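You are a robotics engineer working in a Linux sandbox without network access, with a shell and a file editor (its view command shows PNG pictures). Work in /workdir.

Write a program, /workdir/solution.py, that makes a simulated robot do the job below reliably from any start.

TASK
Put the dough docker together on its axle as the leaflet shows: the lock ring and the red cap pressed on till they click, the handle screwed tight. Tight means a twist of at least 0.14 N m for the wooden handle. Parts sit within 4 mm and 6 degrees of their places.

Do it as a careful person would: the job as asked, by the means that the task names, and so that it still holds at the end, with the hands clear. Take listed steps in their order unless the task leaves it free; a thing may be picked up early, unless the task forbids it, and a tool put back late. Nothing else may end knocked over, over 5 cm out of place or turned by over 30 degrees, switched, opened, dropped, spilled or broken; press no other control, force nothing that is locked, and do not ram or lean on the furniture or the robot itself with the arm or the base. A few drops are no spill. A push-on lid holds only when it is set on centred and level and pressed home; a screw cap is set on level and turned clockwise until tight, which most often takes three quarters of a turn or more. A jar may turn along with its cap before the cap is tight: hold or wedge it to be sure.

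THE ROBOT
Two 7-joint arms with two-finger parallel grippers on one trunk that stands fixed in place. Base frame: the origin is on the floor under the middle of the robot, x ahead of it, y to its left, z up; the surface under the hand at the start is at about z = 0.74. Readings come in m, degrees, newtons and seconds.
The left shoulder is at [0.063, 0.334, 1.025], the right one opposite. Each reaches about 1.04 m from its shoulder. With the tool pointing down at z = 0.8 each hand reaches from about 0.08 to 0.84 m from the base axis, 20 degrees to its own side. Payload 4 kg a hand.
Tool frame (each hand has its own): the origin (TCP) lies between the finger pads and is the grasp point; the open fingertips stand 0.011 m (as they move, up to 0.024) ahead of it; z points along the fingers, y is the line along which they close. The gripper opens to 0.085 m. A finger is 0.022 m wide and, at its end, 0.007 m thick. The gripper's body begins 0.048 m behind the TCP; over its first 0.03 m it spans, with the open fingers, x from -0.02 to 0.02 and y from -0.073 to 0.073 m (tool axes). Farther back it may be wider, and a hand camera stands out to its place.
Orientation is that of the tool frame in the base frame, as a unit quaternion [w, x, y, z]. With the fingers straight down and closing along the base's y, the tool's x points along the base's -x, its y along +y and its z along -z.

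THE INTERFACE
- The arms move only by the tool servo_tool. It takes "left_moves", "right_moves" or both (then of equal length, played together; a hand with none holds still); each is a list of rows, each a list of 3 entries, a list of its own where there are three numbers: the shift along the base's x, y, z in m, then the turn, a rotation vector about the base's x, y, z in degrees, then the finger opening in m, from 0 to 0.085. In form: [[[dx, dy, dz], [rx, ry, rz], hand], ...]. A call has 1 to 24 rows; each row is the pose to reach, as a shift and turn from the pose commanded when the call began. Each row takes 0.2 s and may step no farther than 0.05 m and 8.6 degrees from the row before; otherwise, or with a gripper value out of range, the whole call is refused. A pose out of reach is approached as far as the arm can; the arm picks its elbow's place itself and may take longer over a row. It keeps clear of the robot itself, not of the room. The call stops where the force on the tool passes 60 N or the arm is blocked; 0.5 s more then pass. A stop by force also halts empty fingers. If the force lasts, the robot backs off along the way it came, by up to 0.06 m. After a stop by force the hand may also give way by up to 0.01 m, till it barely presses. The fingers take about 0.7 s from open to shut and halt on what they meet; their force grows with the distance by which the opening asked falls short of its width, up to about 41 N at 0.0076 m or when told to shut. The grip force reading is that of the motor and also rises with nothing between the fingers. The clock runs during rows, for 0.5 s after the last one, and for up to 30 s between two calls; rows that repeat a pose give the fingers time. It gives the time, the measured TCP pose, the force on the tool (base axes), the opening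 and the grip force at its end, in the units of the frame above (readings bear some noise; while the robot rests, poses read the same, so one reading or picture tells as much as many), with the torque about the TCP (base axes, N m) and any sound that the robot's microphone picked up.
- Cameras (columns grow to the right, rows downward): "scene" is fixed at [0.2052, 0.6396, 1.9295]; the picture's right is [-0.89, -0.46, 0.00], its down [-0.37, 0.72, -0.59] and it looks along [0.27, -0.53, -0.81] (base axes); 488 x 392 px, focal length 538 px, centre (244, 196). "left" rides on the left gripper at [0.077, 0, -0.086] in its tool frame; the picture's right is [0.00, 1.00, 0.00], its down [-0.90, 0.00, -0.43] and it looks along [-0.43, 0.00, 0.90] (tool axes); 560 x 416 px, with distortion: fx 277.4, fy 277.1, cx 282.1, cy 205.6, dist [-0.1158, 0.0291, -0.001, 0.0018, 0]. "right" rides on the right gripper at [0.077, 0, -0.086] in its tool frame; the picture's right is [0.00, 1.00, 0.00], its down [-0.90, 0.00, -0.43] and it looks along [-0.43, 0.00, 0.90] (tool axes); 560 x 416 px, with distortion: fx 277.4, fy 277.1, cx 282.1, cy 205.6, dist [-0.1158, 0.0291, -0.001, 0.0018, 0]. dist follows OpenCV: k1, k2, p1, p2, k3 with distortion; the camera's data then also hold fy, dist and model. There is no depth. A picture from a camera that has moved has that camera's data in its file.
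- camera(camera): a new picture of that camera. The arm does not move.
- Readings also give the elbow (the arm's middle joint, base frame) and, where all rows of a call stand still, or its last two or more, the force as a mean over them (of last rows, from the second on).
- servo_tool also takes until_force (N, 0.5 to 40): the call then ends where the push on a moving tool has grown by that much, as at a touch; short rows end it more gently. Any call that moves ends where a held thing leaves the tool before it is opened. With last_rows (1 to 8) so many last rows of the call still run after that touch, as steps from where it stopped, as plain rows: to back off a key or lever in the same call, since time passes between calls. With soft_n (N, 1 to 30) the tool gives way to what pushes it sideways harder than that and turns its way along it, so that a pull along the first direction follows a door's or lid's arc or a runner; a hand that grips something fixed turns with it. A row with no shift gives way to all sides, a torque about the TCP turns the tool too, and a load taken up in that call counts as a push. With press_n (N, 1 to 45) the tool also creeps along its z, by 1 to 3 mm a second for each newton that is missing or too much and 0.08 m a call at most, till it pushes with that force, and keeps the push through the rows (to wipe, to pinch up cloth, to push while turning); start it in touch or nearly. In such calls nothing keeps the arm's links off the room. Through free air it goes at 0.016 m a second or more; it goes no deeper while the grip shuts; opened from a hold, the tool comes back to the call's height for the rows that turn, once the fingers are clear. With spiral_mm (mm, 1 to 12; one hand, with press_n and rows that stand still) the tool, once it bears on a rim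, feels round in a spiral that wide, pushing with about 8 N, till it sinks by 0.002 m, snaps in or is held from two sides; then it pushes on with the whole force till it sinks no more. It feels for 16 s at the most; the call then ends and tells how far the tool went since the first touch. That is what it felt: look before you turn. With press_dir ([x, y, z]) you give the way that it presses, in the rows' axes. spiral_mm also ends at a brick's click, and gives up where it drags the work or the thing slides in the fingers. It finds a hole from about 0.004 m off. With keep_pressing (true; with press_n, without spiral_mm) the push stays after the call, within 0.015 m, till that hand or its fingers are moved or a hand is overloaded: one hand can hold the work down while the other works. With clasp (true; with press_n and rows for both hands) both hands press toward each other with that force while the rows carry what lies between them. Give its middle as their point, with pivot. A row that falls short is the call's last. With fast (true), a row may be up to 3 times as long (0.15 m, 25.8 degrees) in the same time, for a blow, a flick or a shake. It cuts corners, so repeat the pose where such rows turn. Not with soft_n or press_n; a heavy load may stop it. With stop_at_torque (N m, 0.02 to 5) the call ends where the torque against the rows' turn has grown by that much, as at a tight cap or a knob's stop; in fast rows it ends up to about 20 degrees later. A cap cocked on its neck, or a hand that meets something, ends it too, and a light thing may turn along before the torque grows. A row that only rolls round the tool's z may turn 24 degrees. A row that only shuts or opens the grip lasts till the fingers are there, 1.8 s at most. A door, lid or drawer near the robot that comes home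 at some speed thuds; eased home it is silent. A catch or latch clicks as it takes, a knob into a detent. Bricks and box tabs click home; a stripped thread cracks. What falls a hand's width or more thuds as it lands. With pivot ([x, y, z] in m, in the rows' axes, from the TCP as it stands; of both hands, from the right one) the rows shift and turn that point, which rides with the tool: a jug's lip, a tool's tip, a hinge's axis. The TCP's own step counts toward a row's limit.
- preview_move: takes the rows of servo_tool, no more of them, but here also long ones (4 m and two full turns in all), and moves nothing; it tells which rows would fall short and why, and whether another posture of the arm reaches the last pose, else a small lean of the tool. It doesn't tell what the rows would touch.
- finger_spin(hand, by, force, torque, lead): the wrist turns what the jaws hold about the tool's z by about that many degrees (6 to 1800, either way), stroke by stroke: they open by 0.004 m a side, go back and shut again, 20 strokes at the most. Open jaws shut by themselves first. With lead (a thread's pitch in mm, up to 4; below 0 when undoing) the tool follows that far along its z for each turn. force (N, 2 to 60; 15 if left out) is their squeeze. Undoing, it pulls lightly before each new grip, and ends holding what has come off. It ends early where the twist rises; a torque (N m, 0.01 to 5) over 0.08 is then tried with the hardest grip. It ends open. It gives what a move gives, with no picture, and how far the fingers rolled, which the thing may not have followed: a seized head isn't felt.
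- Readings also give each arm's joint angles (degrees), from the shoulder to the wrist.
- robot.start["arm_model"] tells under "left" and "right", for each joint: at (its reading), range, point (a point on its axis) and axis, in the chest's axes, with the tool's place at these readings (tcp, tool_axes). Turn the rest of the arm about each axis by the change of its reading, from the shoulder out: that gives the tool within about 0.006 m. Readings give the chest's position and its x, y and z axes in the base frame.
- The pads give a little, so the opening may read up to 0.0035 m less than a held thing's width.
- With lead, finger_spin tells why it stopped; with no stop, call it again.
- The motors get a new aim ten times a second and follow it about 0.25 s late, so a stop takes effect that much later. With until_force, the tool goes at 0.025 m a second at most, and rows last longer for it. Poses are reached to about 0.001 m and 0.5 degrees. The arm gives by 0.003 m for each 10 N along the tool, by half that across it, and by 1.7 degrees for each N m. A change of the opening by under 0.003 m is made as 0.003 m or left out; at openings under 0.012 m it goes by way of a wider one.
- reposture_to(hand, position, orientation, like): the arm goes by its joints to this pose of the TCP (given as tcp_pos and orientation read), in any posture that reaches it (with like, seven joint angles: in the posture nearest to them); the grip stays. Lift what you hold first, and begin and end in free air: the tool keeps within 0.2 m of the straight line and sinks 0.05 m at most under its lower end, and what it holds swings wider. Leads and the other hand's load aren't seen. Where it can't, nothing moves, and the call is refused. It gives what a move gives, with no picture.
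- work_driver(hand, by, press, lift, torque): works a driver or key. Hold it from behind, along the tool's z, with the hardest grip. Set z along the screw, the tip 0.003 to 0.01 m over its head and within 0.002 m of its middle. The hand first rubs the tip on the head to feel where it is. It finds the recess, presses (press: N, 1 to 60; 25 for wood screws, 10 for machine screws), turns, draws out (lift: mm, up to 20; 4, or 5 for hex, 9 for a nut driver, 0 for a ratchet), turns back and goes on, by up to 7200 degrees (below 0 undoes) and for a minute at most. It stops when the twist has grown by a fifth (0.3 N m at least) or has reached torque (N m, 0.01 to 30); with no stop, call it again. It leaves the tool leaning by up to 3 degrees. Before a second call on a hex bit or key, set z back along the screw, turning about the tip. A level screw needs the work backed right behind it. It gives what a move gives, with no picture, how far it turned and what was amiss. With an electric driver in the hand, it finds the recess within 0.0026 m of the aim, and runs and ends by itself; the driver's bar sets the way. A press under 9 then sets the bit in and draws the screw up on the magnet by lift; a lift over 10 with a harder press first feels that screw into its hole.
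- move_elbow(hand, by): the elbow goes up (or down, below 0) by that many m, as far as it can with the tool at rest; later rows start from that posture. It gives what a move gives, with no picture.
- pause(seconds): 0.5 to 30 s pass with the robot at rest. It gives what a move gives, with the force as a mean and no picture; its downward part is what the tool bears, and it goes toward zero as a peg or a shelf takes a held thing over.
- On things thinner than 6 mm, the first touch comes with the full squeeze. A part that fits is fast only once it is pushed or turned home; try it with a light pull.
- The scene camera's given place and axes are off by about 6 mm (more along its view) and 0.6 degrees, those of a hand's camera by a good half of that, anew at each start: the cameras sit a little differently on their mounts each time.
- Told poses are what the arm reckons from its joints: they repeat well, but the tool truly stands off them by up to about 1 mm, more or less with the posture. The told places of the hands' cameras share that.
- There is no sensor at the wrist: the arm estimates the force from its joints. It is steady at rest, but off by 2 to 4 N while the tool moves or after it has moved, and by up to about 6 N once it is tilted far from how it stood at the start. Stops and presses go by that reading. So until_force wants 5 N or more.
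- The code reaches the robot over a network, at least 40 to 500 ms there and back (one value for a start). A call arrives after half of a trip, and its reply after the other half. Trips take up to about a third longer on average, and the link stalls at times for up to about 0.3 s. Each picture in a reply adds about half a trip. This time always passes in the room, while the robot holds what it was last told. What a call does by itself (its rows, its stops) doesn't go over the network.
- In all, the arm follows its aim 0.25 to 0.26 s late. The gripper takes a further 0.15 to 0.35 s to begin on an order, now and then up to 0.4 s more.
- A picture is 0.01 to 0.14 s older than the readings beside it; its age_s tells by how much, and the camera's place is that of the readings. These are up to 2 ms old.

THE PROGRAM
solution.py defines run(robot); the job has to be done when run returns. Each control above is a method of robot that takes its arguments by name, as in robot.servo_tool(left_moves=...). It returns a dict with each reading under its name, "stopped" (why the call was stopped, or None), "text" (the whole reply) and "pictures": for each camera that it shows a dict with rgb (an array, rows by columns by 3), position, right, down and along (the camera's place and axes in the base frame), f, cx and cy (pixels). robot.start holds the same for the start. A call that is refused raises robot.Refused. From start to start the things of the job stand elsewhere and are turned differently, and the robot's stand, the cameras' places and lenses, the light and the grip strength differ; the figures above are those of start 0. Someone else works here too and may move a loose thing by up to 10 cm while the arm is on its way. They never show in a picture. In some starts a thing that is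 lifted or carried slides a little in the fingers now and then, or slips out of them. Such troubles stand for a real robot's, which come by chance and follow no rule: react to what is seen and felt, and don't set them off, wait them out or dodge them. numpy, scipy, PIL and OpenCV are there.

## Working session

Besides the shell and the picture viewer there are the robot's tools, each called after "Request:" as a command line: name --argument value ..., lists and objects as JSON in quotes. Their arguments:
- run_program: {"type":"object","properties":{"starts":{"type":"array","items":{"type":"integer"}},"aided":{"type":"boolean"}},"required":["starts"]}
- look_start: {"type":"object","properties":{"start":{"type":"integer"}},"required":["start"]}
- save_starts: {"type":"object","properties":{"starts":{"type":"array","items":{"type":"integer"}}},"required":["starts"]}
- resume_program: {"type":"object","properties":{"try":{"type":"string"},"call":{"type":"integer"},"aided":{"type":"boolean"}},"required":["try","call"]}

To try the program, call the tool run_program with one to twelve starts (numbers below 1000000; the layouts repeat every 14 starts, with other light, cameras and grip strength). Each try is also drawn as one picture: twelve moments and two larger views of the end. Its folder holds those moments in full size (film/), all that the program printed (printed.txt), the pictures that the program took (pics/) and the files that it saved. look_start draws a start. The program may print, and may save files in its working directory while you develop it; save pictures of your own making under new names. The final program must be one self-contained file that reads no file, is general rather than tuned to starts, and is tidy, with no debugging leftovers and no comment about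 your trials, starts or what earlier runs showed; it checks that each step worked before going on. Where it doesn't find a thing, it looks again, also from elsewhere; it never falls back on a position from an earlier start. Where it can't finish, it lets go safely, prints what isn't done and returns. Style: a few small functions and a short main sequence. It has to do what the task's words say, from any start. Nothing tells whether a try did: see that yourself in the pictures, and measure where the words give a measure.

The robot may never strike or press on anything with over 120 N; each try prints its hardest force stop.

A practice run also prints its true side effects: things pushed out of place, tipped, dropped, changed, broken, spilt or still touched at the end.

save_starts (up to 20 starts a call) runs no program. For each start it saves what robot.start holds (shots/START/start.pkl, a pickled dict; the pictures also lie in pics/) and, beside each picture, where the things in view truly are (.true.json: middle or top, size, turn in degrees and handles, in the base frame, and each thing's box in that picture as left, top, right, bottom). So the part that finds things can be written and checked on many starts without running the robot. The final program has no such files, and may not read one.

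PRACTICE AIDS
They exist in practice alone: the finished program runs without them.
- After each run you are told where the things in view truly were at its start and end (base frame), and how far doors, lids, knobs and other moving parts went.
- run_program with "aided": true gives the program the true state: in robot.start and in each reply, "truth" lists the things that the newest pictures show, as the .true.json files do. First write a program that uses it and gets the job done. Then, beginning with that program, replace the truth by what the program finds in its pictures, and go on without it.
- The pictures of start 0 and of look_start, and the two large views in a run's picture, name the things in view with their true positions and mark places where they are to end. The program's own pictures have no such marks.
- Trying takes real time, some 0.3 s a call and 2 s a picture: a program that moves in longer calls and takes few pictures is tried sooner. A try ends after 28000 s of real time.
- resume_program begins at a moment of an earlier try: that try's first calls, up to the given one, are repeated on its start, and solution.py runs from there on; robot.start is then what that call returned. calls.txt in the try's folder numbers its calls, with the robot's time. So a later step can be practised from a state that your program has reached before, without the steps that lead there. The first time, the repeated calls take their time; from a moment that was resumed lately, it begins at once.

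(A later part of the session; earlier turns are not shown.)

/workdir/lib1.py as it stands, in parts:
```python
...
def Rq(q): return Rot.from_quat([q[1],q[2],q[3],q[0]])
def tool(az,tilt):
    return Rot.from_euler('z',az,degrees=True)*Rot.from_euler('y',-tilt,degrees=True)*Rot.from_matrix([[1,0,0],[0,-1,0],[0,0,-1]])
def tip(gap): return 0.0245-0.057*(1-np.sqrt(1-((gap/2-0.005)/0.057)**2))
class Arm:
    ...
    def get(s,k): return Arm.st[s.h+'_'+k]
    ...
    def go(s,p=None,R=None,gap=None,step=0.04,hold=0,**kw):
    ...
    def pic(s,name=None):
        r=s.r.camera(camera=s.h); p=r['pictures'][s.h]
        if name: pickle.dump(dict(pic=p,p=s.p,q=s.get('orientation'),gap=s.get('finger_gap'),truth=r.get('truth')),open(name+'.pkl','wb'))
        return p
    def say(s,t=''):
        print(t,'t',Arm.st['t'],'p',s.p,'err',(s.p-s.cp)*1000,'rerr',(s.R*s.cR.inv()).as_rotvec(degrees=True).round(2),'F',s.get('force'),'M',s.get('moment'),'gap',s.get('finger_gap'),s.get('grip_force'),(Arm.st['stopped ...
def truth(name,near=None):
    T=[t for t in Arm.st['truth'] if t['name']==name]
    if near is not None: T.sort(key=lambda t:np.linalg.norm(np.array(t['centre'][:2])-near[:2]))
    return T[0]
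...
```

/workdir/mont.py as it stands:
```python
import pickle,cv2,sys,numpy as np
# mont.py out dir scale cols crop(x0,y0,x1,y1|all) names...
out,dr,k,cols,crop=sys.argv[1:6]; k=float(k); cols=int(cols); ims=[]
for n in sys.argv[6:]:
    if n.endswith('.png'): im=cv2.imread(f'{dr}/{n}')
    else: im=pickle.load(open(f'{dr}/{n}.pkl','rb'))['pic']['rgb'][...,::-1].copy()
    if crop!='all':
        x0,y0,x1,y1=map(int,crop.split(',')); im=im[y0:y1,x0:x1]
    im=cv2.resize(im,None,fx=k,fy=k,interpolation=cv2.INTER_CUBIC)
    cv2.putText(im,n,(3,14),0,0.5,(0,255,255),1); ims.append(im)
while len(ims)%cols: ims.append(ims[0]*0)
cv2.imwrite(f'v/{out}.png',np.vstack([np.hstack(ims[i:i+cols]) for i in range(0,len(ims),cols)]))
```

View /workdir/v/b.png

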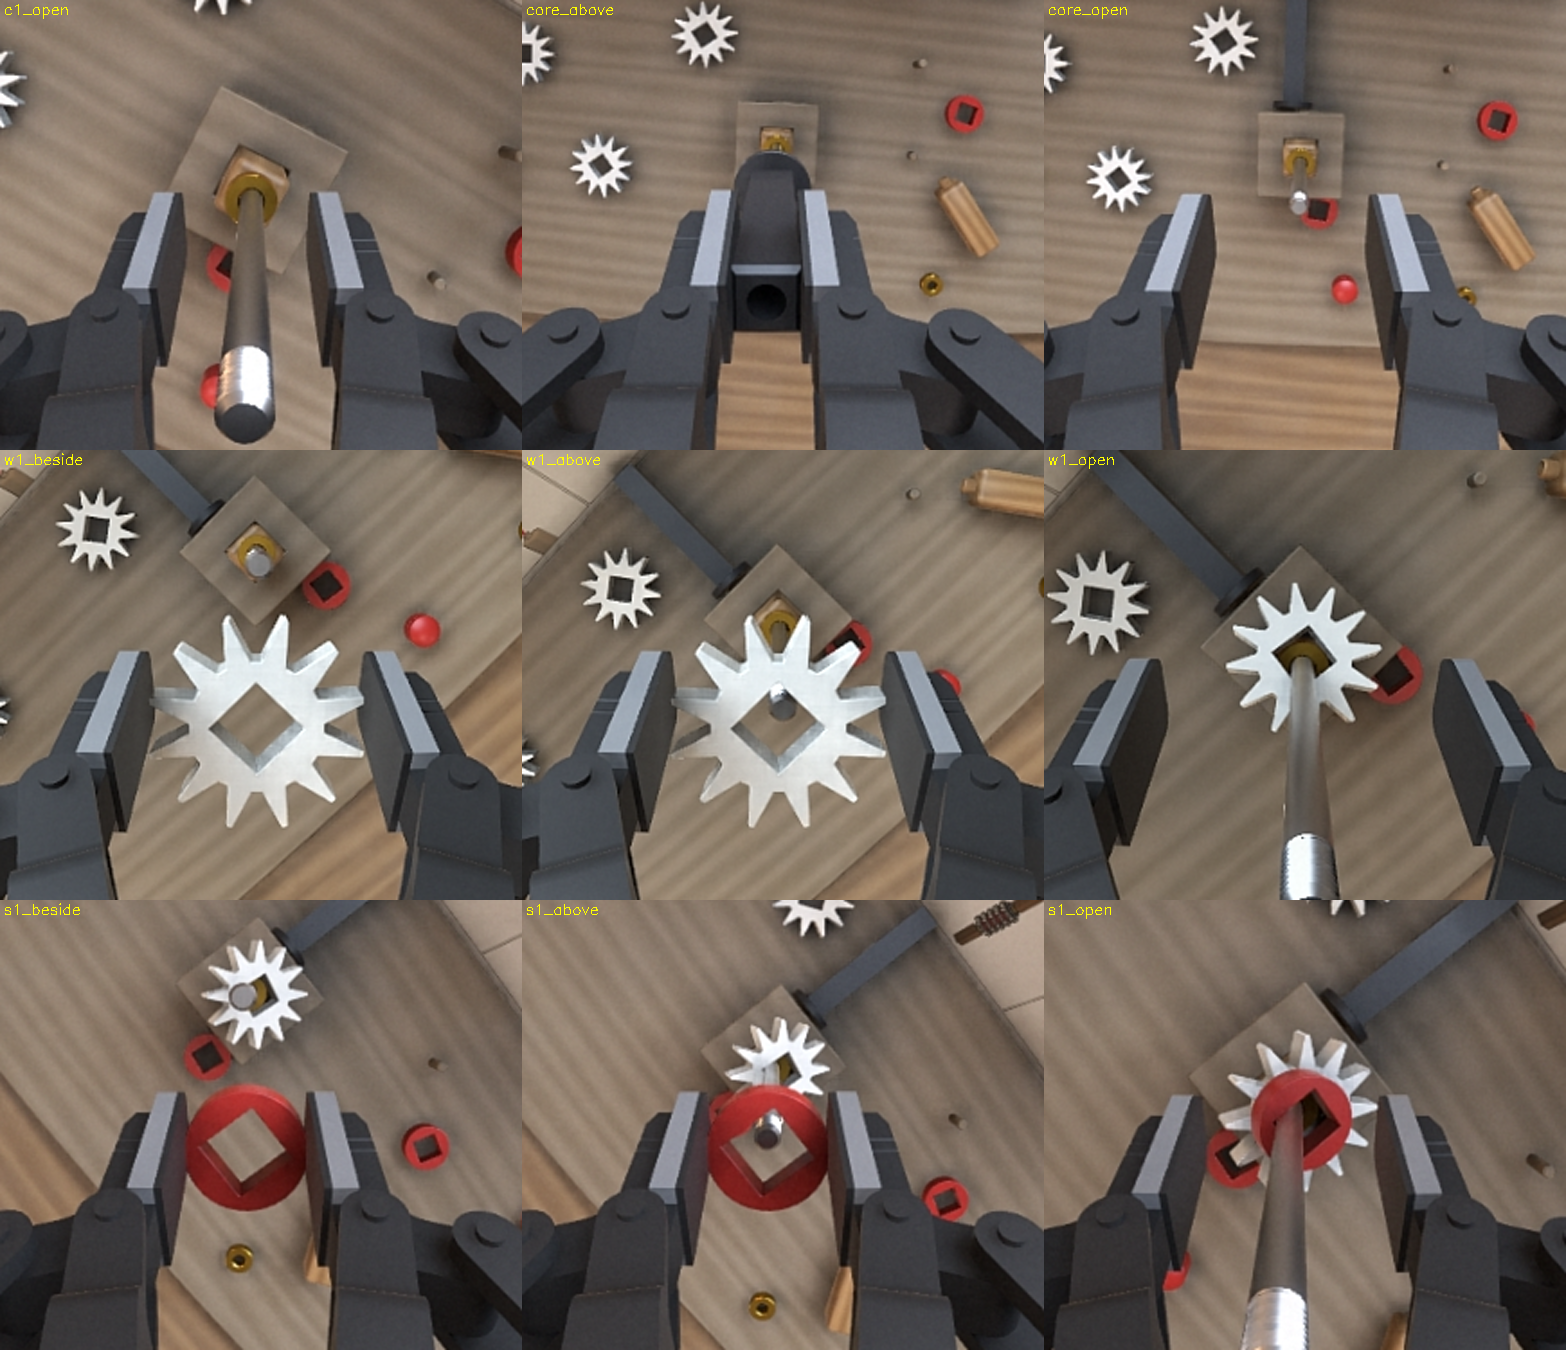

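```bash
cd /workdir
cat lib1.py > solution.py; cat >> solution.py <<'E'
SURVEY=[(0.40,0.42,1.06,45,25),(0.62,0.40,1.06,5,20),(0.60,0.16,1.04,-65,25),(0.60,0.06,1.08,0,20),(0.42,0.12,1.02,-10,35)]
def park(a):
    s=1 if a.h=='left' else -1
    a.go([0.36,0.48*s,1.08],tool(20*s,20))
def run(robot):
    a=Arm(robot,'right'); l=Arm(robot,'left')
    T=robot.start['truth']
    for m,s in((l,1),(a,-1)):
        m.go([0.36,0.48*s,1.12])
        q=tool(20*s,20).as_quat()
        Arm.st=robot.reposture_to(hand=m.h,position=[0.36,0.48*s,1.08],orientation=[q[3],q[0],q[1],q[2]],like=[-25,0,0,115,0,45,0])
        m.cp=m.p;m.cR=m.R; print(m.get('joint angles'),m.p,Arm.st['t'])
    seen={}
    def note():
        for t in Arm.st.get('truth',[]): seen[(t['name'],round(t['centre'][0]/0.03),round(t['centre'][1]/0.03))]=t
    for m,s in((l,1),(a,-1)):
        for i,(x,y,z,az,ti) in enumerate(SURVEY):
            m.go([x,y*s,z],tool(az*s,ti)); m.pic(f'sv_{m.h}{i}'); m.go(); note()
            if np.linalg.norm(m.p-[x,y*s,z])>0.003: print('short',m.h,i,m.p)
        park(m)
    ax=np.array(truth('docker axle')['centre']) if any(t['name']=='docker axle' for t in Arm.st['truth']) else [np.array(t['centre']) for t in seen.values() if t['name']=='docker axle'][0]
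    done=set(); todo=[]
    for t in seen.values():
        k=t['name']
        if k=='docker axle' or (k in done and not 5<t['tilt']<175): continue
        done.add(k); todo.append(t)
    for m,s in((l,1),(a,-1)):
        for j,t in enumerate(todo):
            c=np.array(t['centre'])
            if c[1]*s<=0: continue
            az=np.degrees(np.arctan2(c[1]-0.33*s,c[0]-0.06))
            R=tool(az,20); u=np.array([np.cos(np.radians(az)),np.sin(np.radians(az)),0])
            p=c-0.04*u; near=min(np.linalg.norm((p-u*k-ax)[:2]) for k in (-0.05,0,0.06))<0.12
            p[2]=1.0 if near else 0.90
            m.go(np.r_[m.cp[:2],1.02]); m.go(np.r_[p[:2],1.02],R); m.go(p); m.pic(f'hv{j}_{m.h}a')
            m.go(np.r_[m.cp[:2],1.02 if near else 0.92]); m.go(p+[-0.07,0.04*s,0.02],tool(az,30)); m.pic(f'hv{j}_{m.h}b')
        m.go(np.r_[m.cp[:2],1.04]); park(m)
    m=l if ax[1]>0 else a; s=1 if m is l else -1
    az=np.degrees(np.arctan2(ax[1]-0.33*s,ax[0]-0.06)); u=np.array([np.cos(np.radians(az)),np.sin(np.radians(az)),0])
    for i,(b,sd) in enumerate([(0.03,0),(0.08,0.03),(0.0,-0.04)]):
        m.go(np.r_[ax[:2],0.995]-b*u+sd*np.array([-u[1],u[0],0]),tool(az,20)); m.pic(f'ax{i}_{m.h}')
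    park(m)
E
```

```text
(no output)
```

Request:
run_program --starts '[2]' --aided true

```text
start 2: the program ran to its end; ended at 164 s after 110 calls; force stops 0; side effects: none; picture: runs/006_start2/film.png
truly, at the start (base frame, m): brass collar middle [0.505, 0.119, 0.756], turned 134.0 degrees; brass collar middle [0.558, 0.09, 0.756], turned -39.0 degrees; square core middle [0.754, 0.062, 0.805], turned 98.0 degrees; spiked wheel middle [0.759, 0.156, 0.757], turned -115.0 degrees; spacer ring middle [0.652, -0.134, 0.757], turned -161.0 degrees; spiked wheel middle [0.652, 0.394, 0.757], turned -157.0 degrees; spacer ring middle [0.848, -0.157, 0.754], turned -57.0 degrees; spiked wheel middle [0.733, 0.402, 0.757], turned -86.0 degrees; spacer ring middle [0.691, 0.139, 0.757], turned 103.0 degrees; spiked wheel middle [0.639, 0.275, 0.757], turned -50.0 degrees; spacer ring middle [0.725, -0.174, 0.757], turned 174.0 degrees; spiked wheel middle [0.643, 0.483, 0.755], turned 128.0 degrees; lock ring middle [0.731, 0.472, 0.756], turned -153.0 degrees; wooden handle middle [0.707, -0.015, 0.764], turned -56.0 degrees; handle cap middle [0.614, 0.063, 0.76], turned 18.0 degrees; docker axle middle [0.688, 0.079, 0.856], turned -86.0 degrees
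truly, at the end (base frame, m): brass collar middle [0.505, 0.119, 0.756], turned 134.0 degrees; brass collar middle [0.558, 0.09, 0.756], turned -39.0 degrees; square core middle [0.754, 0.062, 0.805], turned 98.0 degrees; spiked wheel middle [0.759, 0.156, 0.757], turned -115.0 degrees; spacer ring middle [0.652, -0.134, 0.757], turned -161.0 degrees; spiked wheel middle [0.652, 0.394, 0.757], turned -157.0 degrees; spacer ring middle [0.848, -0.157, 0.754], turned -57.0 degrees; spiked wheel middle [0.733, 0.402, 0.757], turned -86.0 degrees; spacer ring middle [0.691, 0.139, 0.757], turned 103.0 degrees; spiked wheel middle [0.639, 0.275, 0.757], turned -50.0 degrees; spacer ring middle [0.725, -0.174, 0.757], turned 174.0 degrees; spiked wheel middle [0.643, 0.483, 0.755], turned 128.0 degrees; lock ring middle [0.731, 0.472, 0.756], turned -153.0 degrees; wooden handle middle [0.707, -0.015, 0.764], turned -56.0 degrees; handle cap middle [0.614, 0.063, 0.76], turned 18.0 degrees
[-17.9, -11.0, 9.3, 113.2, -0.7, 57.7, 7.5] [0.3603 0.4795 1.0802] 11.2
[-19.0, -10.9, 8.7, 113.2, -1.4, 57.7, 8.5] [ 0.3598 -0.4801  1.08  ] 25.8
```

```bash
cd /workdir; python3 mont.py a runs/006_start2 0.7 4 all sv_left0 sv_left1 sv_left2 sv_left3 sv_left4 sv_right0 sv_right1 sv_right2 sv_right3 sv_right4 ax0_left ax1_left; ls runs/006_start2/*.pkl | wc -l
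```

```text
31
```

View /workdir/v/a.png

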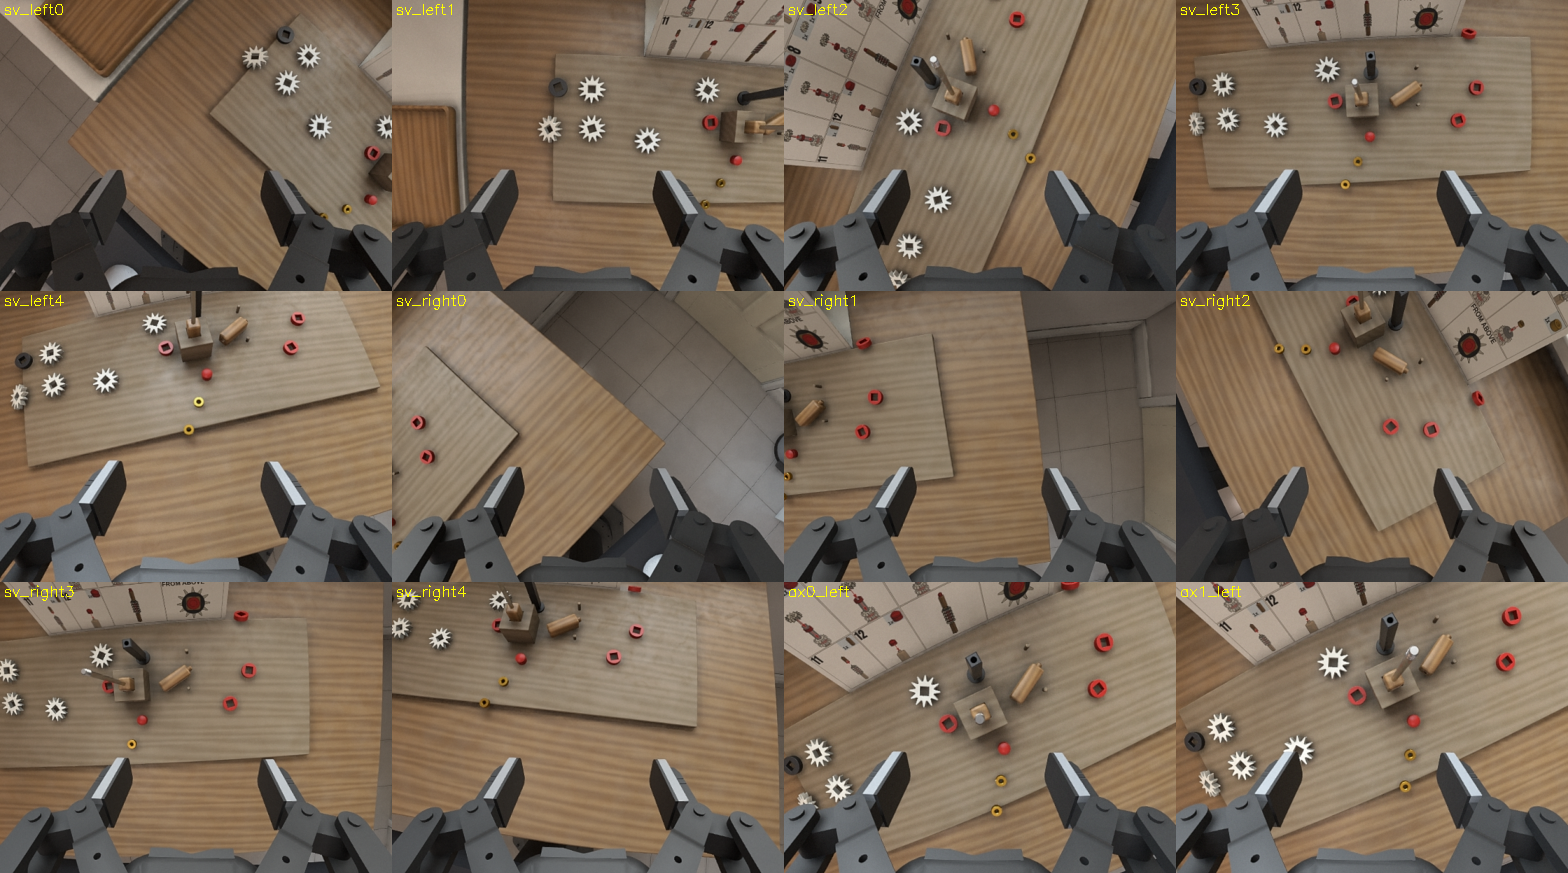

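```bash
cd /workdir; sed -i 's/^SURVEY=.*/SURVEY=[(0.58,0.32,1.08,0,20),(0.60,0.16,1.04,-65,25),(0.58,0.05,1.08,0,20),(0.56,0.10,1.06,55,25),(0.42,0.15,1.02,-10,35)]/' solution.py; cp solution.py collect.py
```

```text
(no output)
```

Request:
run_program --starts '[0,3,4,5,6,8]' --aided true

```text
start 0: the program ran to its end; ended at 146 s after 103 calls; force stops 0; side effects: none; picture: runs/007_start0/film.png
truly, at the start (base frame, m): brass collar middle [0.439, -0.289, 0.744], turned -52.0 degrees; brass collar middle [0.551, -0.163, 0.756], turned -151.0 degrees; square core middle [0.72, -0.228, 0.805], turned -93.0 degrees; spiked wheel middle [0.723, -0.143, 0.757], turned -23.0 degrees; spacer ring middle [0.715, -0.308, 0.757], turned -93.0 degrees; spiked wheel middle [0.816, 0.231, 0.756], turned 10.0 degrees; spacer ring middle [0.581, -0.436, 0.757], turned 67.0 degrees; spiked wheel middle [0.729, 0.253, 0.757], turned 114.0 degrees; spacer ring middle [0.646, -0.157, 0.757], turned 39.0 degrees; spiked wheel middle [0.596, -0.004, 0.757], turned 21.0 degrees; spacer ring middle [0.669, -0.44, 0.757], turned -146.0 degrees; spiked wheel middle [0.608, 0.13, 0.757], turned -134.0 degrees; lock ring middle [0.739, 0.124, 0.756], turned 21.0 degrees; wooden handle middle [0.61, -0.278, 0.764], turned -111.0 degrees; handle cap middle [0.499, -0.182, 0.76], turned -86.0 degrees; docker axle middle [0.656, -0.104, 0.856], turned -93.0 degrees
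truly, at the end (base frame, m): brass collar middle [0.439, -0.289, 0.744], turned -52.0 degrees; brass collar middle [0.551, -0.163, 0.756], turned -151.0 degrees; square core middle [0.72, -0.228, 0.805], turned -93.0 degrees; spiked wheel middle [0.723, -0.143, 0.757], turned -23.0 degrees; spacer ring middle [0.715, -0.308, 0.757], turned -93.0 degrees; spiked wheel middle [0.816, 0.231, 0.756], turned 10.0 degrees; spacer ring middle [0.581, -0.436, 0.757], turned 67.0 degrees; spiked wheel middle [0.729, 0.253, 0.757], turned 114.0 degrees; spacer ring middle [0.646, -0.157, 0.757], turned 39.0 degrees; spiked wheel middle [0.596, -0.004, 0.757], turned 21.0 degrees; spacer ring middle [0.669, -0.44, 0.757], turned -146.0 degrees; spiked wheel middle [0.608, 0.13, 0.757], turned -134.0 degrees; lock ring middle [0.739, 0.124, 0.756], turned 21.0 degrees; wooden handle middle [0.61, -0.278, 0.764], turned -111.0 degrees; handle cap middle [0.499, -0.182, 0.76], turned -86.0 degrees
[-18.2, -10.9, 9.0, 113.2, -0.9, 57.7, 7.6] [0.3605 0.4791 1.0801] 14.4
[-20.8, -10.7, 7.5, 112.9, -2.0, 58.0, 9.2] [ 0.3599 -0.4802  1.0805] 25.0

start 3: the program ran to its end; ended at 159 s after 110 calls; force stops 0; side effects: none; picture: runs/007_start3/film.png
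truly, at the start (base frame, m): brass collar middle [0.571, -0.242, 0.756], turned 88.0 degrees; brass collar middle [0.647, -0.232, 0.756], turned 30.0 degrees; square core middle [0.656, 0.005, 0.805], turned -91.0 degrees; spiked wheel middle [0.726, 0.223, 0.757], turned -80.0 degrees; spacer ring middle [0.745, -0.122, 0.757], turned -58.0 degrees; spiked wheel middle [0.587, 0.291, 0.757], turned -92.0 degrees; spacer ring middle [0.734, -0.256, 0.757], turned 175.0 degrees; spiked wheel middle [0.731, 0.338, 0.757], turned 41.0 degrees; spacer ring middle [0.762, 0.043, 0.757], turned 150.0 degrees; spiked wheel middle [0.653, 0.143, 0.757], turned 75.0 degrees; spacer ring middle [0.818, -0.219, 0.757], turned 56.0 degrees; spiked wheel middle [0.682, 0.48, 0.755], turned -90.0 degrees; lock ring middle [0.592, 0.415, 0.756], turned 79.0 degrees; wooden handle middle [0.66, -0.126, 0.764], turned -173.0 degrees; handle cap middle [0.602, 0.073, 0.76], turned 2.0 degrees; docker axle middle [0.686, 0.069, 0.856], turned -82.0 degrees
truly, at the end (base frame, m): brass collar middle [0.571, -0.242, 0.756], turned 88.0 degrees; brass collar middle [0.647, -0.232, 0.756], turned 30.0 degrees; square core middle [0.656, 0.005, 0.805], turned -91.0 degrees; spiked wheel middle [0.726, 0.223, 0.757], turned -80.0 degrees; spacer ring middle [0.745, -0.122, 0.757], turned -58.0 degrees; spiked wheel middle [0.587, 0.291, 0.757], turned -92.0 degrees; spacer ring middle [0.734, -0.256, 0.757], turned 175.0 degrees; spiked wheel middle [0.731, 0.338, 0.757], turned 41.0 degrees; spacer ring middle [0.762, 0.043, 0.757], turned 150.0 degrees; spiked wheel middle [0.653, 0.143, 0.757], turned 75.0 degrees; spacer ring middle [0.818, -0.219, 0.757], turned 56.0 degrees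; spiked wheel middle [0.682, 0.48, 0.755], turned -90.0 degrees; lock ring middle [0.592, 0.415, 0.756], turned 79.0 degrees; wooden handle middle [0.66, -0.126, 0.764], turned -173.0 degrees; handle cap middle [0.602, 0.073, 0.76], turned 2.0 degrees
[-22.3, -10.7, 5.9, 113.0, -1.9, 57.9, 9.1] [0.3601 0.4795 1.08  ] 13.9
[-18.5, -10.7, 9.3, 113.0, -1.4, 58.0, 8.4] [ 0.3601 -0.4803  1.0799] 28.2

start 4: the program ran to its end; ended at 168 s after 103 calls; force stops 0; side effects: none; picture: runs/007_start4/film.png
truly, at the start (base frame, m): brass collar middle [0.579, -0.075, 0.756], turned 108.0 degrees; brass collar middle [0.519, -0.06, 0.756], turned -102.0 degrees; square core middle [0.755, -0.003, 0.805], turned -84.0 degrees; spiked wheel middle [0.703, 0.077, 0.757], turned 93.0 degrees; spacer ring middle [0.722, -0.156, 0.757], turned 14.0 degrees; spiked wheel middle [0.625, 0.398, 0.757], turned 11.0 degrees; spacer ring middle [0.725, -0.302, 0.757], turned 21.0 degrees; spiked wheel middle [0.758, 0.41, 0.756], turned 107.0 degrees; spacer ring middle [0.639, -0.064, 0.757], turned 2.0 degrees; spiked wheel middle [0.604, 0.076, 0.757], turned -155.0 degrees; spacer ring middle [0.796, -0.242, 0.757], turned -7.0 degrees; spiked wheel middle [0.721, 0.256, 0.757], turned -42.0 degrees; lock ring middle [0.582, 0.158, 0.756], turned 58.0 degrees; wooden handle middle [0.601, -0.015, 0.764], turned 92.0 degrees; handle cap middle [0.476, -0.01, 0.76], turned 100.0 degrees; docker axle middle [0.655, 0.005, 0.856], turned -89.0 degrees
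truly, at the end (base frame, m): brass collar middle [0.579, -0.075, 0.756], turned 108.0 degrees; brass collar middle [0.519, -0.06, 0.756], turned -102.0 degrees; square core middle [0.755, -0.003, 0.805], turned -84.0 degrees; spiked wheel middle [0.703, 0.077, 0.757], turned 93.0 degrees; spacer ring middle [0.722, -0.156, 0.757], turned 14.0 degrees; spiked wheel middle [0.625, 0.398, 0.757], turned 11.0 degrees; spacer ring middle [0.725, -0.302, 0.757], turned 21.0 degrees; spiked wheel middle [0.758, 0.41, 0.756], turned 107.0 degrees; spacer ring middle [0.639, -0.064, 0.757], turned 2.0 degrees; spiked wheel middle [0.604, 0.076, 0.757], turned -155.0 degrees; spacer ring middle [0.796, -0.242, 0.757], turned -7.0 degrees; spiked wheel middle [0.721, 0.256, 0.757], turned -42.0 degrees; lock ring middle [0.582, 0.158, 0.756], turned 58.0 degrees; wooden handle middle [0.601, -0.015, 0.764], turned 92.0 degrees; handle cap middle [0.476, -0.01, 0.76], turned 100.0 degrees
[-18.8, -10.8, 8.9, 113.1, -1.4, 57.9, 8.5] [0.3596 0.4797 1.0798] 14.7
[-18.5, -11.0, 9.0, 113.3, -0.9, 57.5, 7.9] [ 0.3599 -0.4804  1.0798] 26.4

start 5: the program ran to its end; ended at 159 s after 96 calls; force stops 0; side effects: none; picture: runs/007_start5/film.png
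truly, at the start (base frame, m): brass collar middle [0.567, -0.003, 0.756], turned -89.0 degrees; brass collar middle [0.501, -0.299, 0.756], turned -146.0 degrees; square core middle [0.682, -0.176, 0.805], turned 172.0 degrees; spiked wheel middle [0.615, -0.18, 0.757], turned -171.0 degrees; spacer ring middle [0.754, -0.085, 0.757], turned -164.0 degrees; spiked wheel middle [0.724, 0.121, 0.757], turned -89.0 degrees; spacer ring middle [0.687, -0.394, 0.757], turned 168.0 degrees; spiked wheel middle [0.728, 0.235, 0.757], turned -131.0 degrees; spacer ring middle [0.661, -0.321, 0.757], turned 167.0 degrees; spiked wheel middle [0.695, 0.007, 0.757], turned -107.0 degrees; spacer ring middle [0.605, -0.427, 0.757], turned 2.0 degrees; spiked wheel middle [0.629, 0.12, 0.757], turned -89.0 degrees; lock ring middle [0.796, 0.152, 0.756], turned -152.0 degrees; wooden handle middle [0.599, -0.102, 0.764], turned 79.0 degrees; handle cap middle [0.582, -0.356, 0.76], turned -7.0 degrees; docker axle middle [0.661, -0.105, 0.856], turned -89.0 degrees
truly, at the end (base frame, m): brass collar middle [0.567, -0.003, 0.756], turned -89.0 degrees; brass collar middle [0.501, -0.299, 0.756], turned -146.0 degrees; square core middle [0.682, -0.176, 0.805], turned 172.0 degrees; spiked wheel middle [0.615, -0.18, 0.757], turned -171.0 degrees; spacer ring middle [0.754, -0.085, 0.757], turned -164.0 degrees; spiked wheel middle [0.724, 0.121, 0.757], turned -89.0 degrees; spacer ring middle [0.687, -0.394, 0.757], turned 168.0 degrees; spiked wheel middle [0.728, 0.235, 0.757], turned -131.0 degrees; spacer ring middle [0.661, -0.321, 0.757], turned 167.0 degrees; spiked wheel middle [0.695, 0.007, 0.757], turned -107.0 degrees; spacer ring middle [0.605, -0.427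, 0.757], turned 2.0 degrees; spiked wheel middle [0.629, 0.12, 0.757], turned -89.0 degrees; lock ring middle [0.796, 0.152, 0.756], turned -152.0 degrees; wooden handle middle [0.599, -0.102, 0.764], turned 79.0 degrees; handle cap middle [0.582, -0.356, 0.76], turned -7.0 degrees; wooden tray middle [0.528, 0.634, 0.755], turned -89.0 degrees
[-18.9, -10.9, 8.6, 113.0, -1.0, 58.0, 8.2] [0.3598 0.4799 1.0807] 14.8
[-16.1, -11.1, 10.6, 113.3, 0.0, 57.6, 6.7] [ 0.3601 -0.4799  1.0803] 27.1

start 6: the program ran to its end; ended at 150 s after 110 calls; force stops 0; side effects: none; picture: runs/007_start6/film.png
truly, at the start (base frame, m): brass collar middle [0.477, -0.243, 0.75], turned 80.0 degrees; brass collar middle [0.531, -0.258, 0.756], turned -161.0 degrees; square core middle [0.772, -0.067, 0.805], turned -177.0 degrees; spiked wheel middle [0.711, 0.056, 0.757], turned -122.0 degrees; spacer ring middle [0.617, -0.097, 0.757], turned -108.0 degrees; spiked wheel middle [0.647, 0.223, 0.757], turned -159.0 degrees; spacer ring middle [0.78, -0.364, 0.757], turned 156.0 degrees; spiked wheel middle [0.835, 0.249, 0.755], turned 63.0 degrees; spacer ring middle [0.722, -0.305, 0.757], turned 21.0 degrees; spiked wheel middle [0.617, 0.06, 0.757], turned -118.0 degrees; spacer ring middle [0.661, -0.314, 0.757], turned 172.0 degrees; spiked wheel middle [0.647, 0.329, 0.754], turned 153.0 degrees; lock ring middle [0.744, 0.303, 0.756], turned 166.0 degrees; wooden handle middle [0.691, -0.152, 0.764], turned -19.0 degrees; handle cap middle [0.591, -0.169, 0.76], turned -96.0 degrees; docker axle middle [0.673, -0.084, 0.856], turned -93.0 degrees
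truly, at the end (base frame, m): brass collar middle [0.477, -0.243, 0.75], turned 80.0 degrees; brass collar middle [0.531, -0.258, 0.756], turned -161.0 degrees; spiked wheel middle [0.711, 0.056, 0.757], turned -122.0 degrees; spacer ring middle [0.617, -0.097, 0.757], turned -108.0 degrees; spiked wheel middle [0.647, 0.223, 0.757], turned -159.0 degrees; spacer ring middle [0.78, -0.364, 0.757], turned 156.0 degrees; spiked wheel middle [0.835, 0.249, 0.755], turned 63.0 degrees; spacer ring middle [0.722, -0.305, 0.757], turned 21.0 degrees; spiked wheel middle [0.617, 0.06, 0.757], turned -118.0 degrees; spacer ring middle [0.661, -0.314, 0.757], turned 172.0 degrees; spiked wheel middle [0.647, 0.329, 0.754], turned 153.0 degrees; lock ring middle [0.744, 0.303, 0.756], turned 166.0 degrees; wooden handle middle [0.691, -0.152, 0.764], turned -19.0 degrees; handle cap middle [0.591, -0.169, 0.76], turned -96.0 degrees; wooden tray middle [0.585, 0.662, 0.755], turned -93.0 degrees
[-23.3, -10.6, 5.3, 113.1, -2.3, 57.8, 9.5] [0.3598 0.4802 1.0797] 14.3
[-18.5, -10.8, 9.0, 112.9, -1.0, 58.0, 8.5] [ 0.3598 -0.4805  1.0804] 27.8

start 8: the program ran to its end; ended at 161 s after 117 calls; force stops 0; side effects: none; picture: runs/007_start8/film.png
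truly, at the start (base frame, m): brass collar middle [0.448, 0.068, 0.75], turned 75.0 degrees; brass collar middle [0.533, -0.234, 0.756], turned 91.0 degrees; square core middle [0.574, 0.14, 0.805], turned 107.0 degrees; spiked wheel middle [0.661, -0.065, 0.757], turned -63.0 degrees; spacer ring middle [0.594, -0.093, 0.757], turned -179.0 degrees; spiked wheel middle [0.661, 0.446, 0.753], turned 148.0 degrees; spacer ring middle [0.765, -0.296, 0.757], turned -119.0 degrees; spiked wheel middle [0.785, 0.343, 0.754], turned 109.0 degrees; spacer ring middle [0.71, -0.143, 0.757], turned 3.0 degrees; spiked wheel middle [0.711, 0.064, 0.757], turned 125.0 degrees; spacer ring middle [0.78, -0.231, 0.755], turned -101.0 degrees; spiked wheel middle [0.606, 0.291, 0.757], turned -100.0 degrees; lock ring middle [0.732, 0.256, 0.756], turned -58.0 degrees; wooden handle middle [0.642, 0.188, 0.764], turned 171.0 degrees; handle cap middle [0.49, -0.082, 0.76], turned -169.0 degrees; docker axle middle [0.636, 0.035, 0.856], turned -90.0 degrees
truly, at the end (base frame, m): brass collar middle [0.448, 0.068, 0.75], turned 75.0 degrees; brass collar middle [0.533, -0.234, 0.756], turned 91.0 degrees; square core middle [0.574, 0.14, 0.805], turned 107.0 degrees; spiked wheel middle [0.661, -0.065, 0.757], turned -63.0 degrees; spacer ring middle [0.594, -0.093, 0.757], turned -179.0 degrees; spiked wheel middle [0.661, 0.446, 0.753], turned 148.0 degrees; spacer ring middle [0.765, -0.296, 0.757], turned -119.0 degrees; spiked wheel middle [0.785, 0.343, 0.754], turned 109.0 degrees; spacer ring middle [0.71, -0.143, 0.757], turned 3.0 degrees; spiked wheel middle [0.711, 0.064, 0.757], turned 125.0 degrees; spacer ring middle [0.78, -0.231, 0.755], turned -101.0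 degrees; spiked wheel middle [0.606, 0.291, 0.757], turned -100.0 degrees; lock ring middle [0.732, 0.256, 0.756], turned -58.0 degrees; wooden handle middle [0.642, 0.188, 0.764], turned 171.0 degrees; handle cap middle [0.49, -0.082, 0.76], turned -169.0 degrees
[-19.8, -10.7, 7.9, 113.0, -1.2, 57.9, 8.3] [0.36   0.4805 1.0797] 14.1
[-22.5, -10.7, 5.8, 113.1, -2.2, 57.8, 9.1] [ 0.3602 -0.4787  1.0795] 27.4
```

```bash
cd /workdir; cat lib1.py > solution.py; cat >> solution.py <<'E'
def run(robot):
    a=Arm(robot,'right'); l=Arm(robot,'left')
    l.go([0.35,0.4,1.05],tool(-60,0)); l.go([0.4,0.4,1.05],tool(0,20))
    a.go([0.4,-0.35,1.05],tool(60,0)); a.go([0.45,-0.35,1.05],tool(0,20))
    a.go([0.42,-0.15,0.95],tool(0,0))
    l.go([0.42,0.14,0.99],tool(-90,100))
    l.say(); a.say()
    def shot(n):
        p=robot.camera(camera='left')['pictures']['left']
        pickle.dump(dict(pic=p,p=a.p,q=a.get('orientation'),gap=a.get('finger_gap')),open(n+'.pkl','wb'))
    shot('side85'); a.go(gap=0.03); shot('side30')
    a.go(R=tool(90,0)); shot('front30'); a.go(gap=0.085); shot('front85'); a.go(gap=0.056); shot('front56'); a.go(gap=0.0); shot('front0')
E
cat > handpic.py <<'E'
from lib1 import *
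import sys
def proj(p,P):
    R=np.array([p['right'],p['down'],p['along']]); c=(P-p['position'])@R.T
    K=np.array([[p['f'],0,p['cx']],[0,p['fy'],p['cy']],[0,0,1]])
    return cv2.projectPoints(c.reshape(-1,3),np.zeros(3),np.zeros(3),K,np.array(p['dist'],float))[0].reshape(P.shape[:-1]+(2,))
ims=[]
for n,ax in [('side30',0),('front85',1),('front30',1)]:
    d=pickle.load(open(f'{sys.argv[1]}/{n}.pkl','rb')); R=Rq(d['q']).as_matrix(); s=0.0004
    w=0.13 if ax==0 else 0.09
    u,v=np.meshgrid(np.arange(-w,w,s),np.arange(-0.3,0.04,s))
    P=d['p']+u[...,None]*R[:,ax]+v[...,None]*R[:,2]
    uv=proj(d['pic'],P).astype(np.float32)
    im=cv2.remap(d['pic']['rgb'][...,::-1].copy(),uv[...,0],uv[...,1],cv2.INTER_CUBIC); im=(255*(im/255.)**0.7).astype(np.uint8)
    for x in np.arange(-0.12,0.13,0.02):
        c=int((x+w)/s); 
        if 0<=c<im.shape[1]: im[::4,c]=(0,255,255); cv2.putText(im,f'{x*1000:.0f}',(c-10,12),0,0.35,(0,0,255))
    for z in np.arange(-0.3,0.04,0.02):
        r=min(int((z+0.3)/s),im.shape[0]-1); im[r,::4]=(0,255,255); cv2.putText(im,f'{z*1000:.0f}',(0,r),0,0.35,(0,0,255))
    ims.append(im)
cv2.imwrite('v/a.png',np.hstack(ims))
E
```

```text
(no output)
```

Request:
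run_program --starts '[1]'

```text
start 1: the program ran to its end; ended at 31 s after 17 calls; force stops 0; side effects: none; picture: runs/008_start1/film.png
truly, at the start (base frame, m): brass collar middle [0.502, -0.376, 0.756], turned -139.0 degrees; brass collar middle [0.503, -0.208, 0.756], turned -109.0 degrees; square core middle [0.723, -0.221, 0.805], turned -137.0 degrees; spiked wheel middle [0.727, -0.004, 0.757], turned -57.0 degrees; spacer ring middle [0.587, -0.08, 0.757], turned -10.0 degrees; spiked wheel middle [0.713, 0.157, 0.757], turned -92.0 degrees; spacer ring middle [0.565, -0.415, 0.757], turned -142.0 degrees; spiked wheel middle [0.76, 0.264, 0.757], turned 127.0 degrees; spacer ring middle [0.661, -0.23, 0.757], turned -109.0 degrees; spiked wheel middle [0.614, 0.089, 0.757], turned 125.0 degrees; spacer ring middle [0.694, -0.339, 0.757], turned -51.0 degrees; spiked wheel middle [0.617, 0.2, 0.757], turned -93.0 degrees; lock ring middle [0.604, 0.304, 0.756], turned 74.0 degrees; wooden handle middle [0.572, -0.232, 0.764], turned 34.0 degrees; handle cap middle [0.516, -0.102, 0.76], turned -161.0 degrees; docker axle middle [0.639, -0.065, 0.856], turned -92.0 degrees
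truly, at the end (base frame, m): brass collar middle [0.502, -0.376, 0.756], turned -139.0 degrees; brass collar middle [0.503, -0.208, 0.756], turned -109.0 degrees; square core middle [0.723, -0.221, 0.805], turned -137.0 degrees; spiked wheel middle [0.727, -0.004, 0.757], turned -57.0 degrees; spacer ring middle [0.587, -0.08, 0.757], turned -10.0 degrees; spacer ring middle [0.565, -0.415, 0.757], turned -142.0 degrees; spacer ring middle [0.661, -0.23, 0.757], turned -109.0 degrees; spiked wheel middle [0.614, 0.089, 0.757], turned 125.0 degrees; spacer ring middle [0.694, -0.339, 0.757], turned -51.0 degrees; wooden handle middle [0.572, -0.232, 0.764], turned 34.0 degrees; handle cap middle [0.516, -0.102, 0.76], turned -161.0 degrees; docker axle middle [0.639, -0.065, 0.856], turned -92.0 degrees; docker board middle [0.618, -0.065, 0.771], turned -92.0 degrees
 t 18.9 p [0.4196 0.1392 0.9901] err [-0.4 -0.8  0.1] rerr [-0.33  0.02  0.23] F [0.8, 1.1, 1.3] M [0.34, -0.28, 0.0] gap 0.0851 0.1  
 t 18.9 p [ 0.4197 -0.1501  0.9497] err [-0.3 -0.1 -0.3] rerr [ 0.23 -0.23 -0.23] F [2.0, -0.8, 2.4] M [0.1, 0.42, -0.13] gap 0.0851 0.1
```

```bash
cd /workdir; python3 handpic.py runs/008_start1; cp collect.py solution.py
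```

```text
(no output)
```

View /workdir/v/a.png

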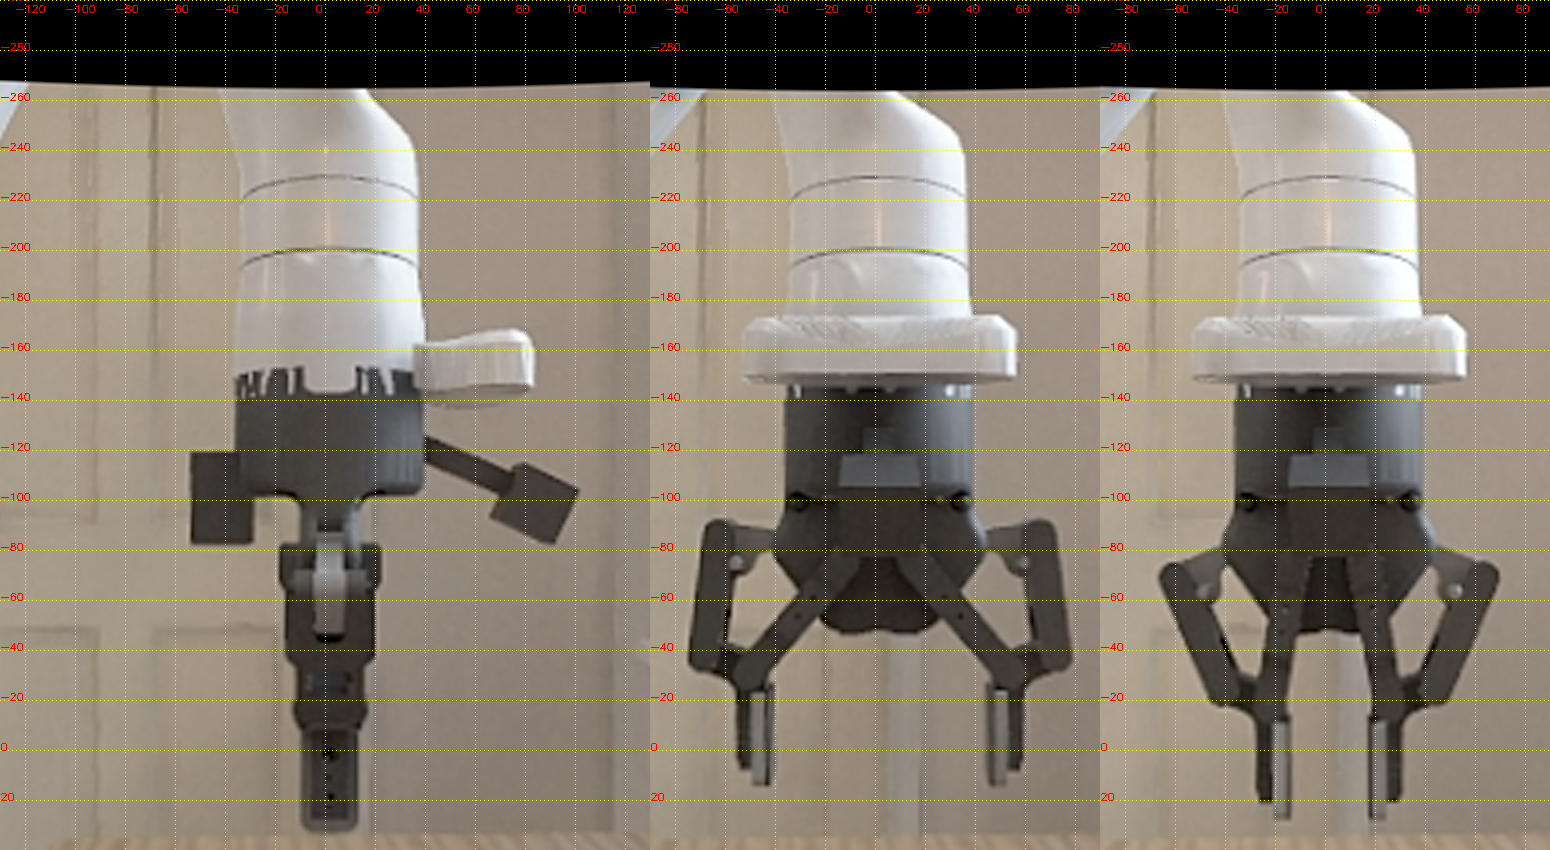

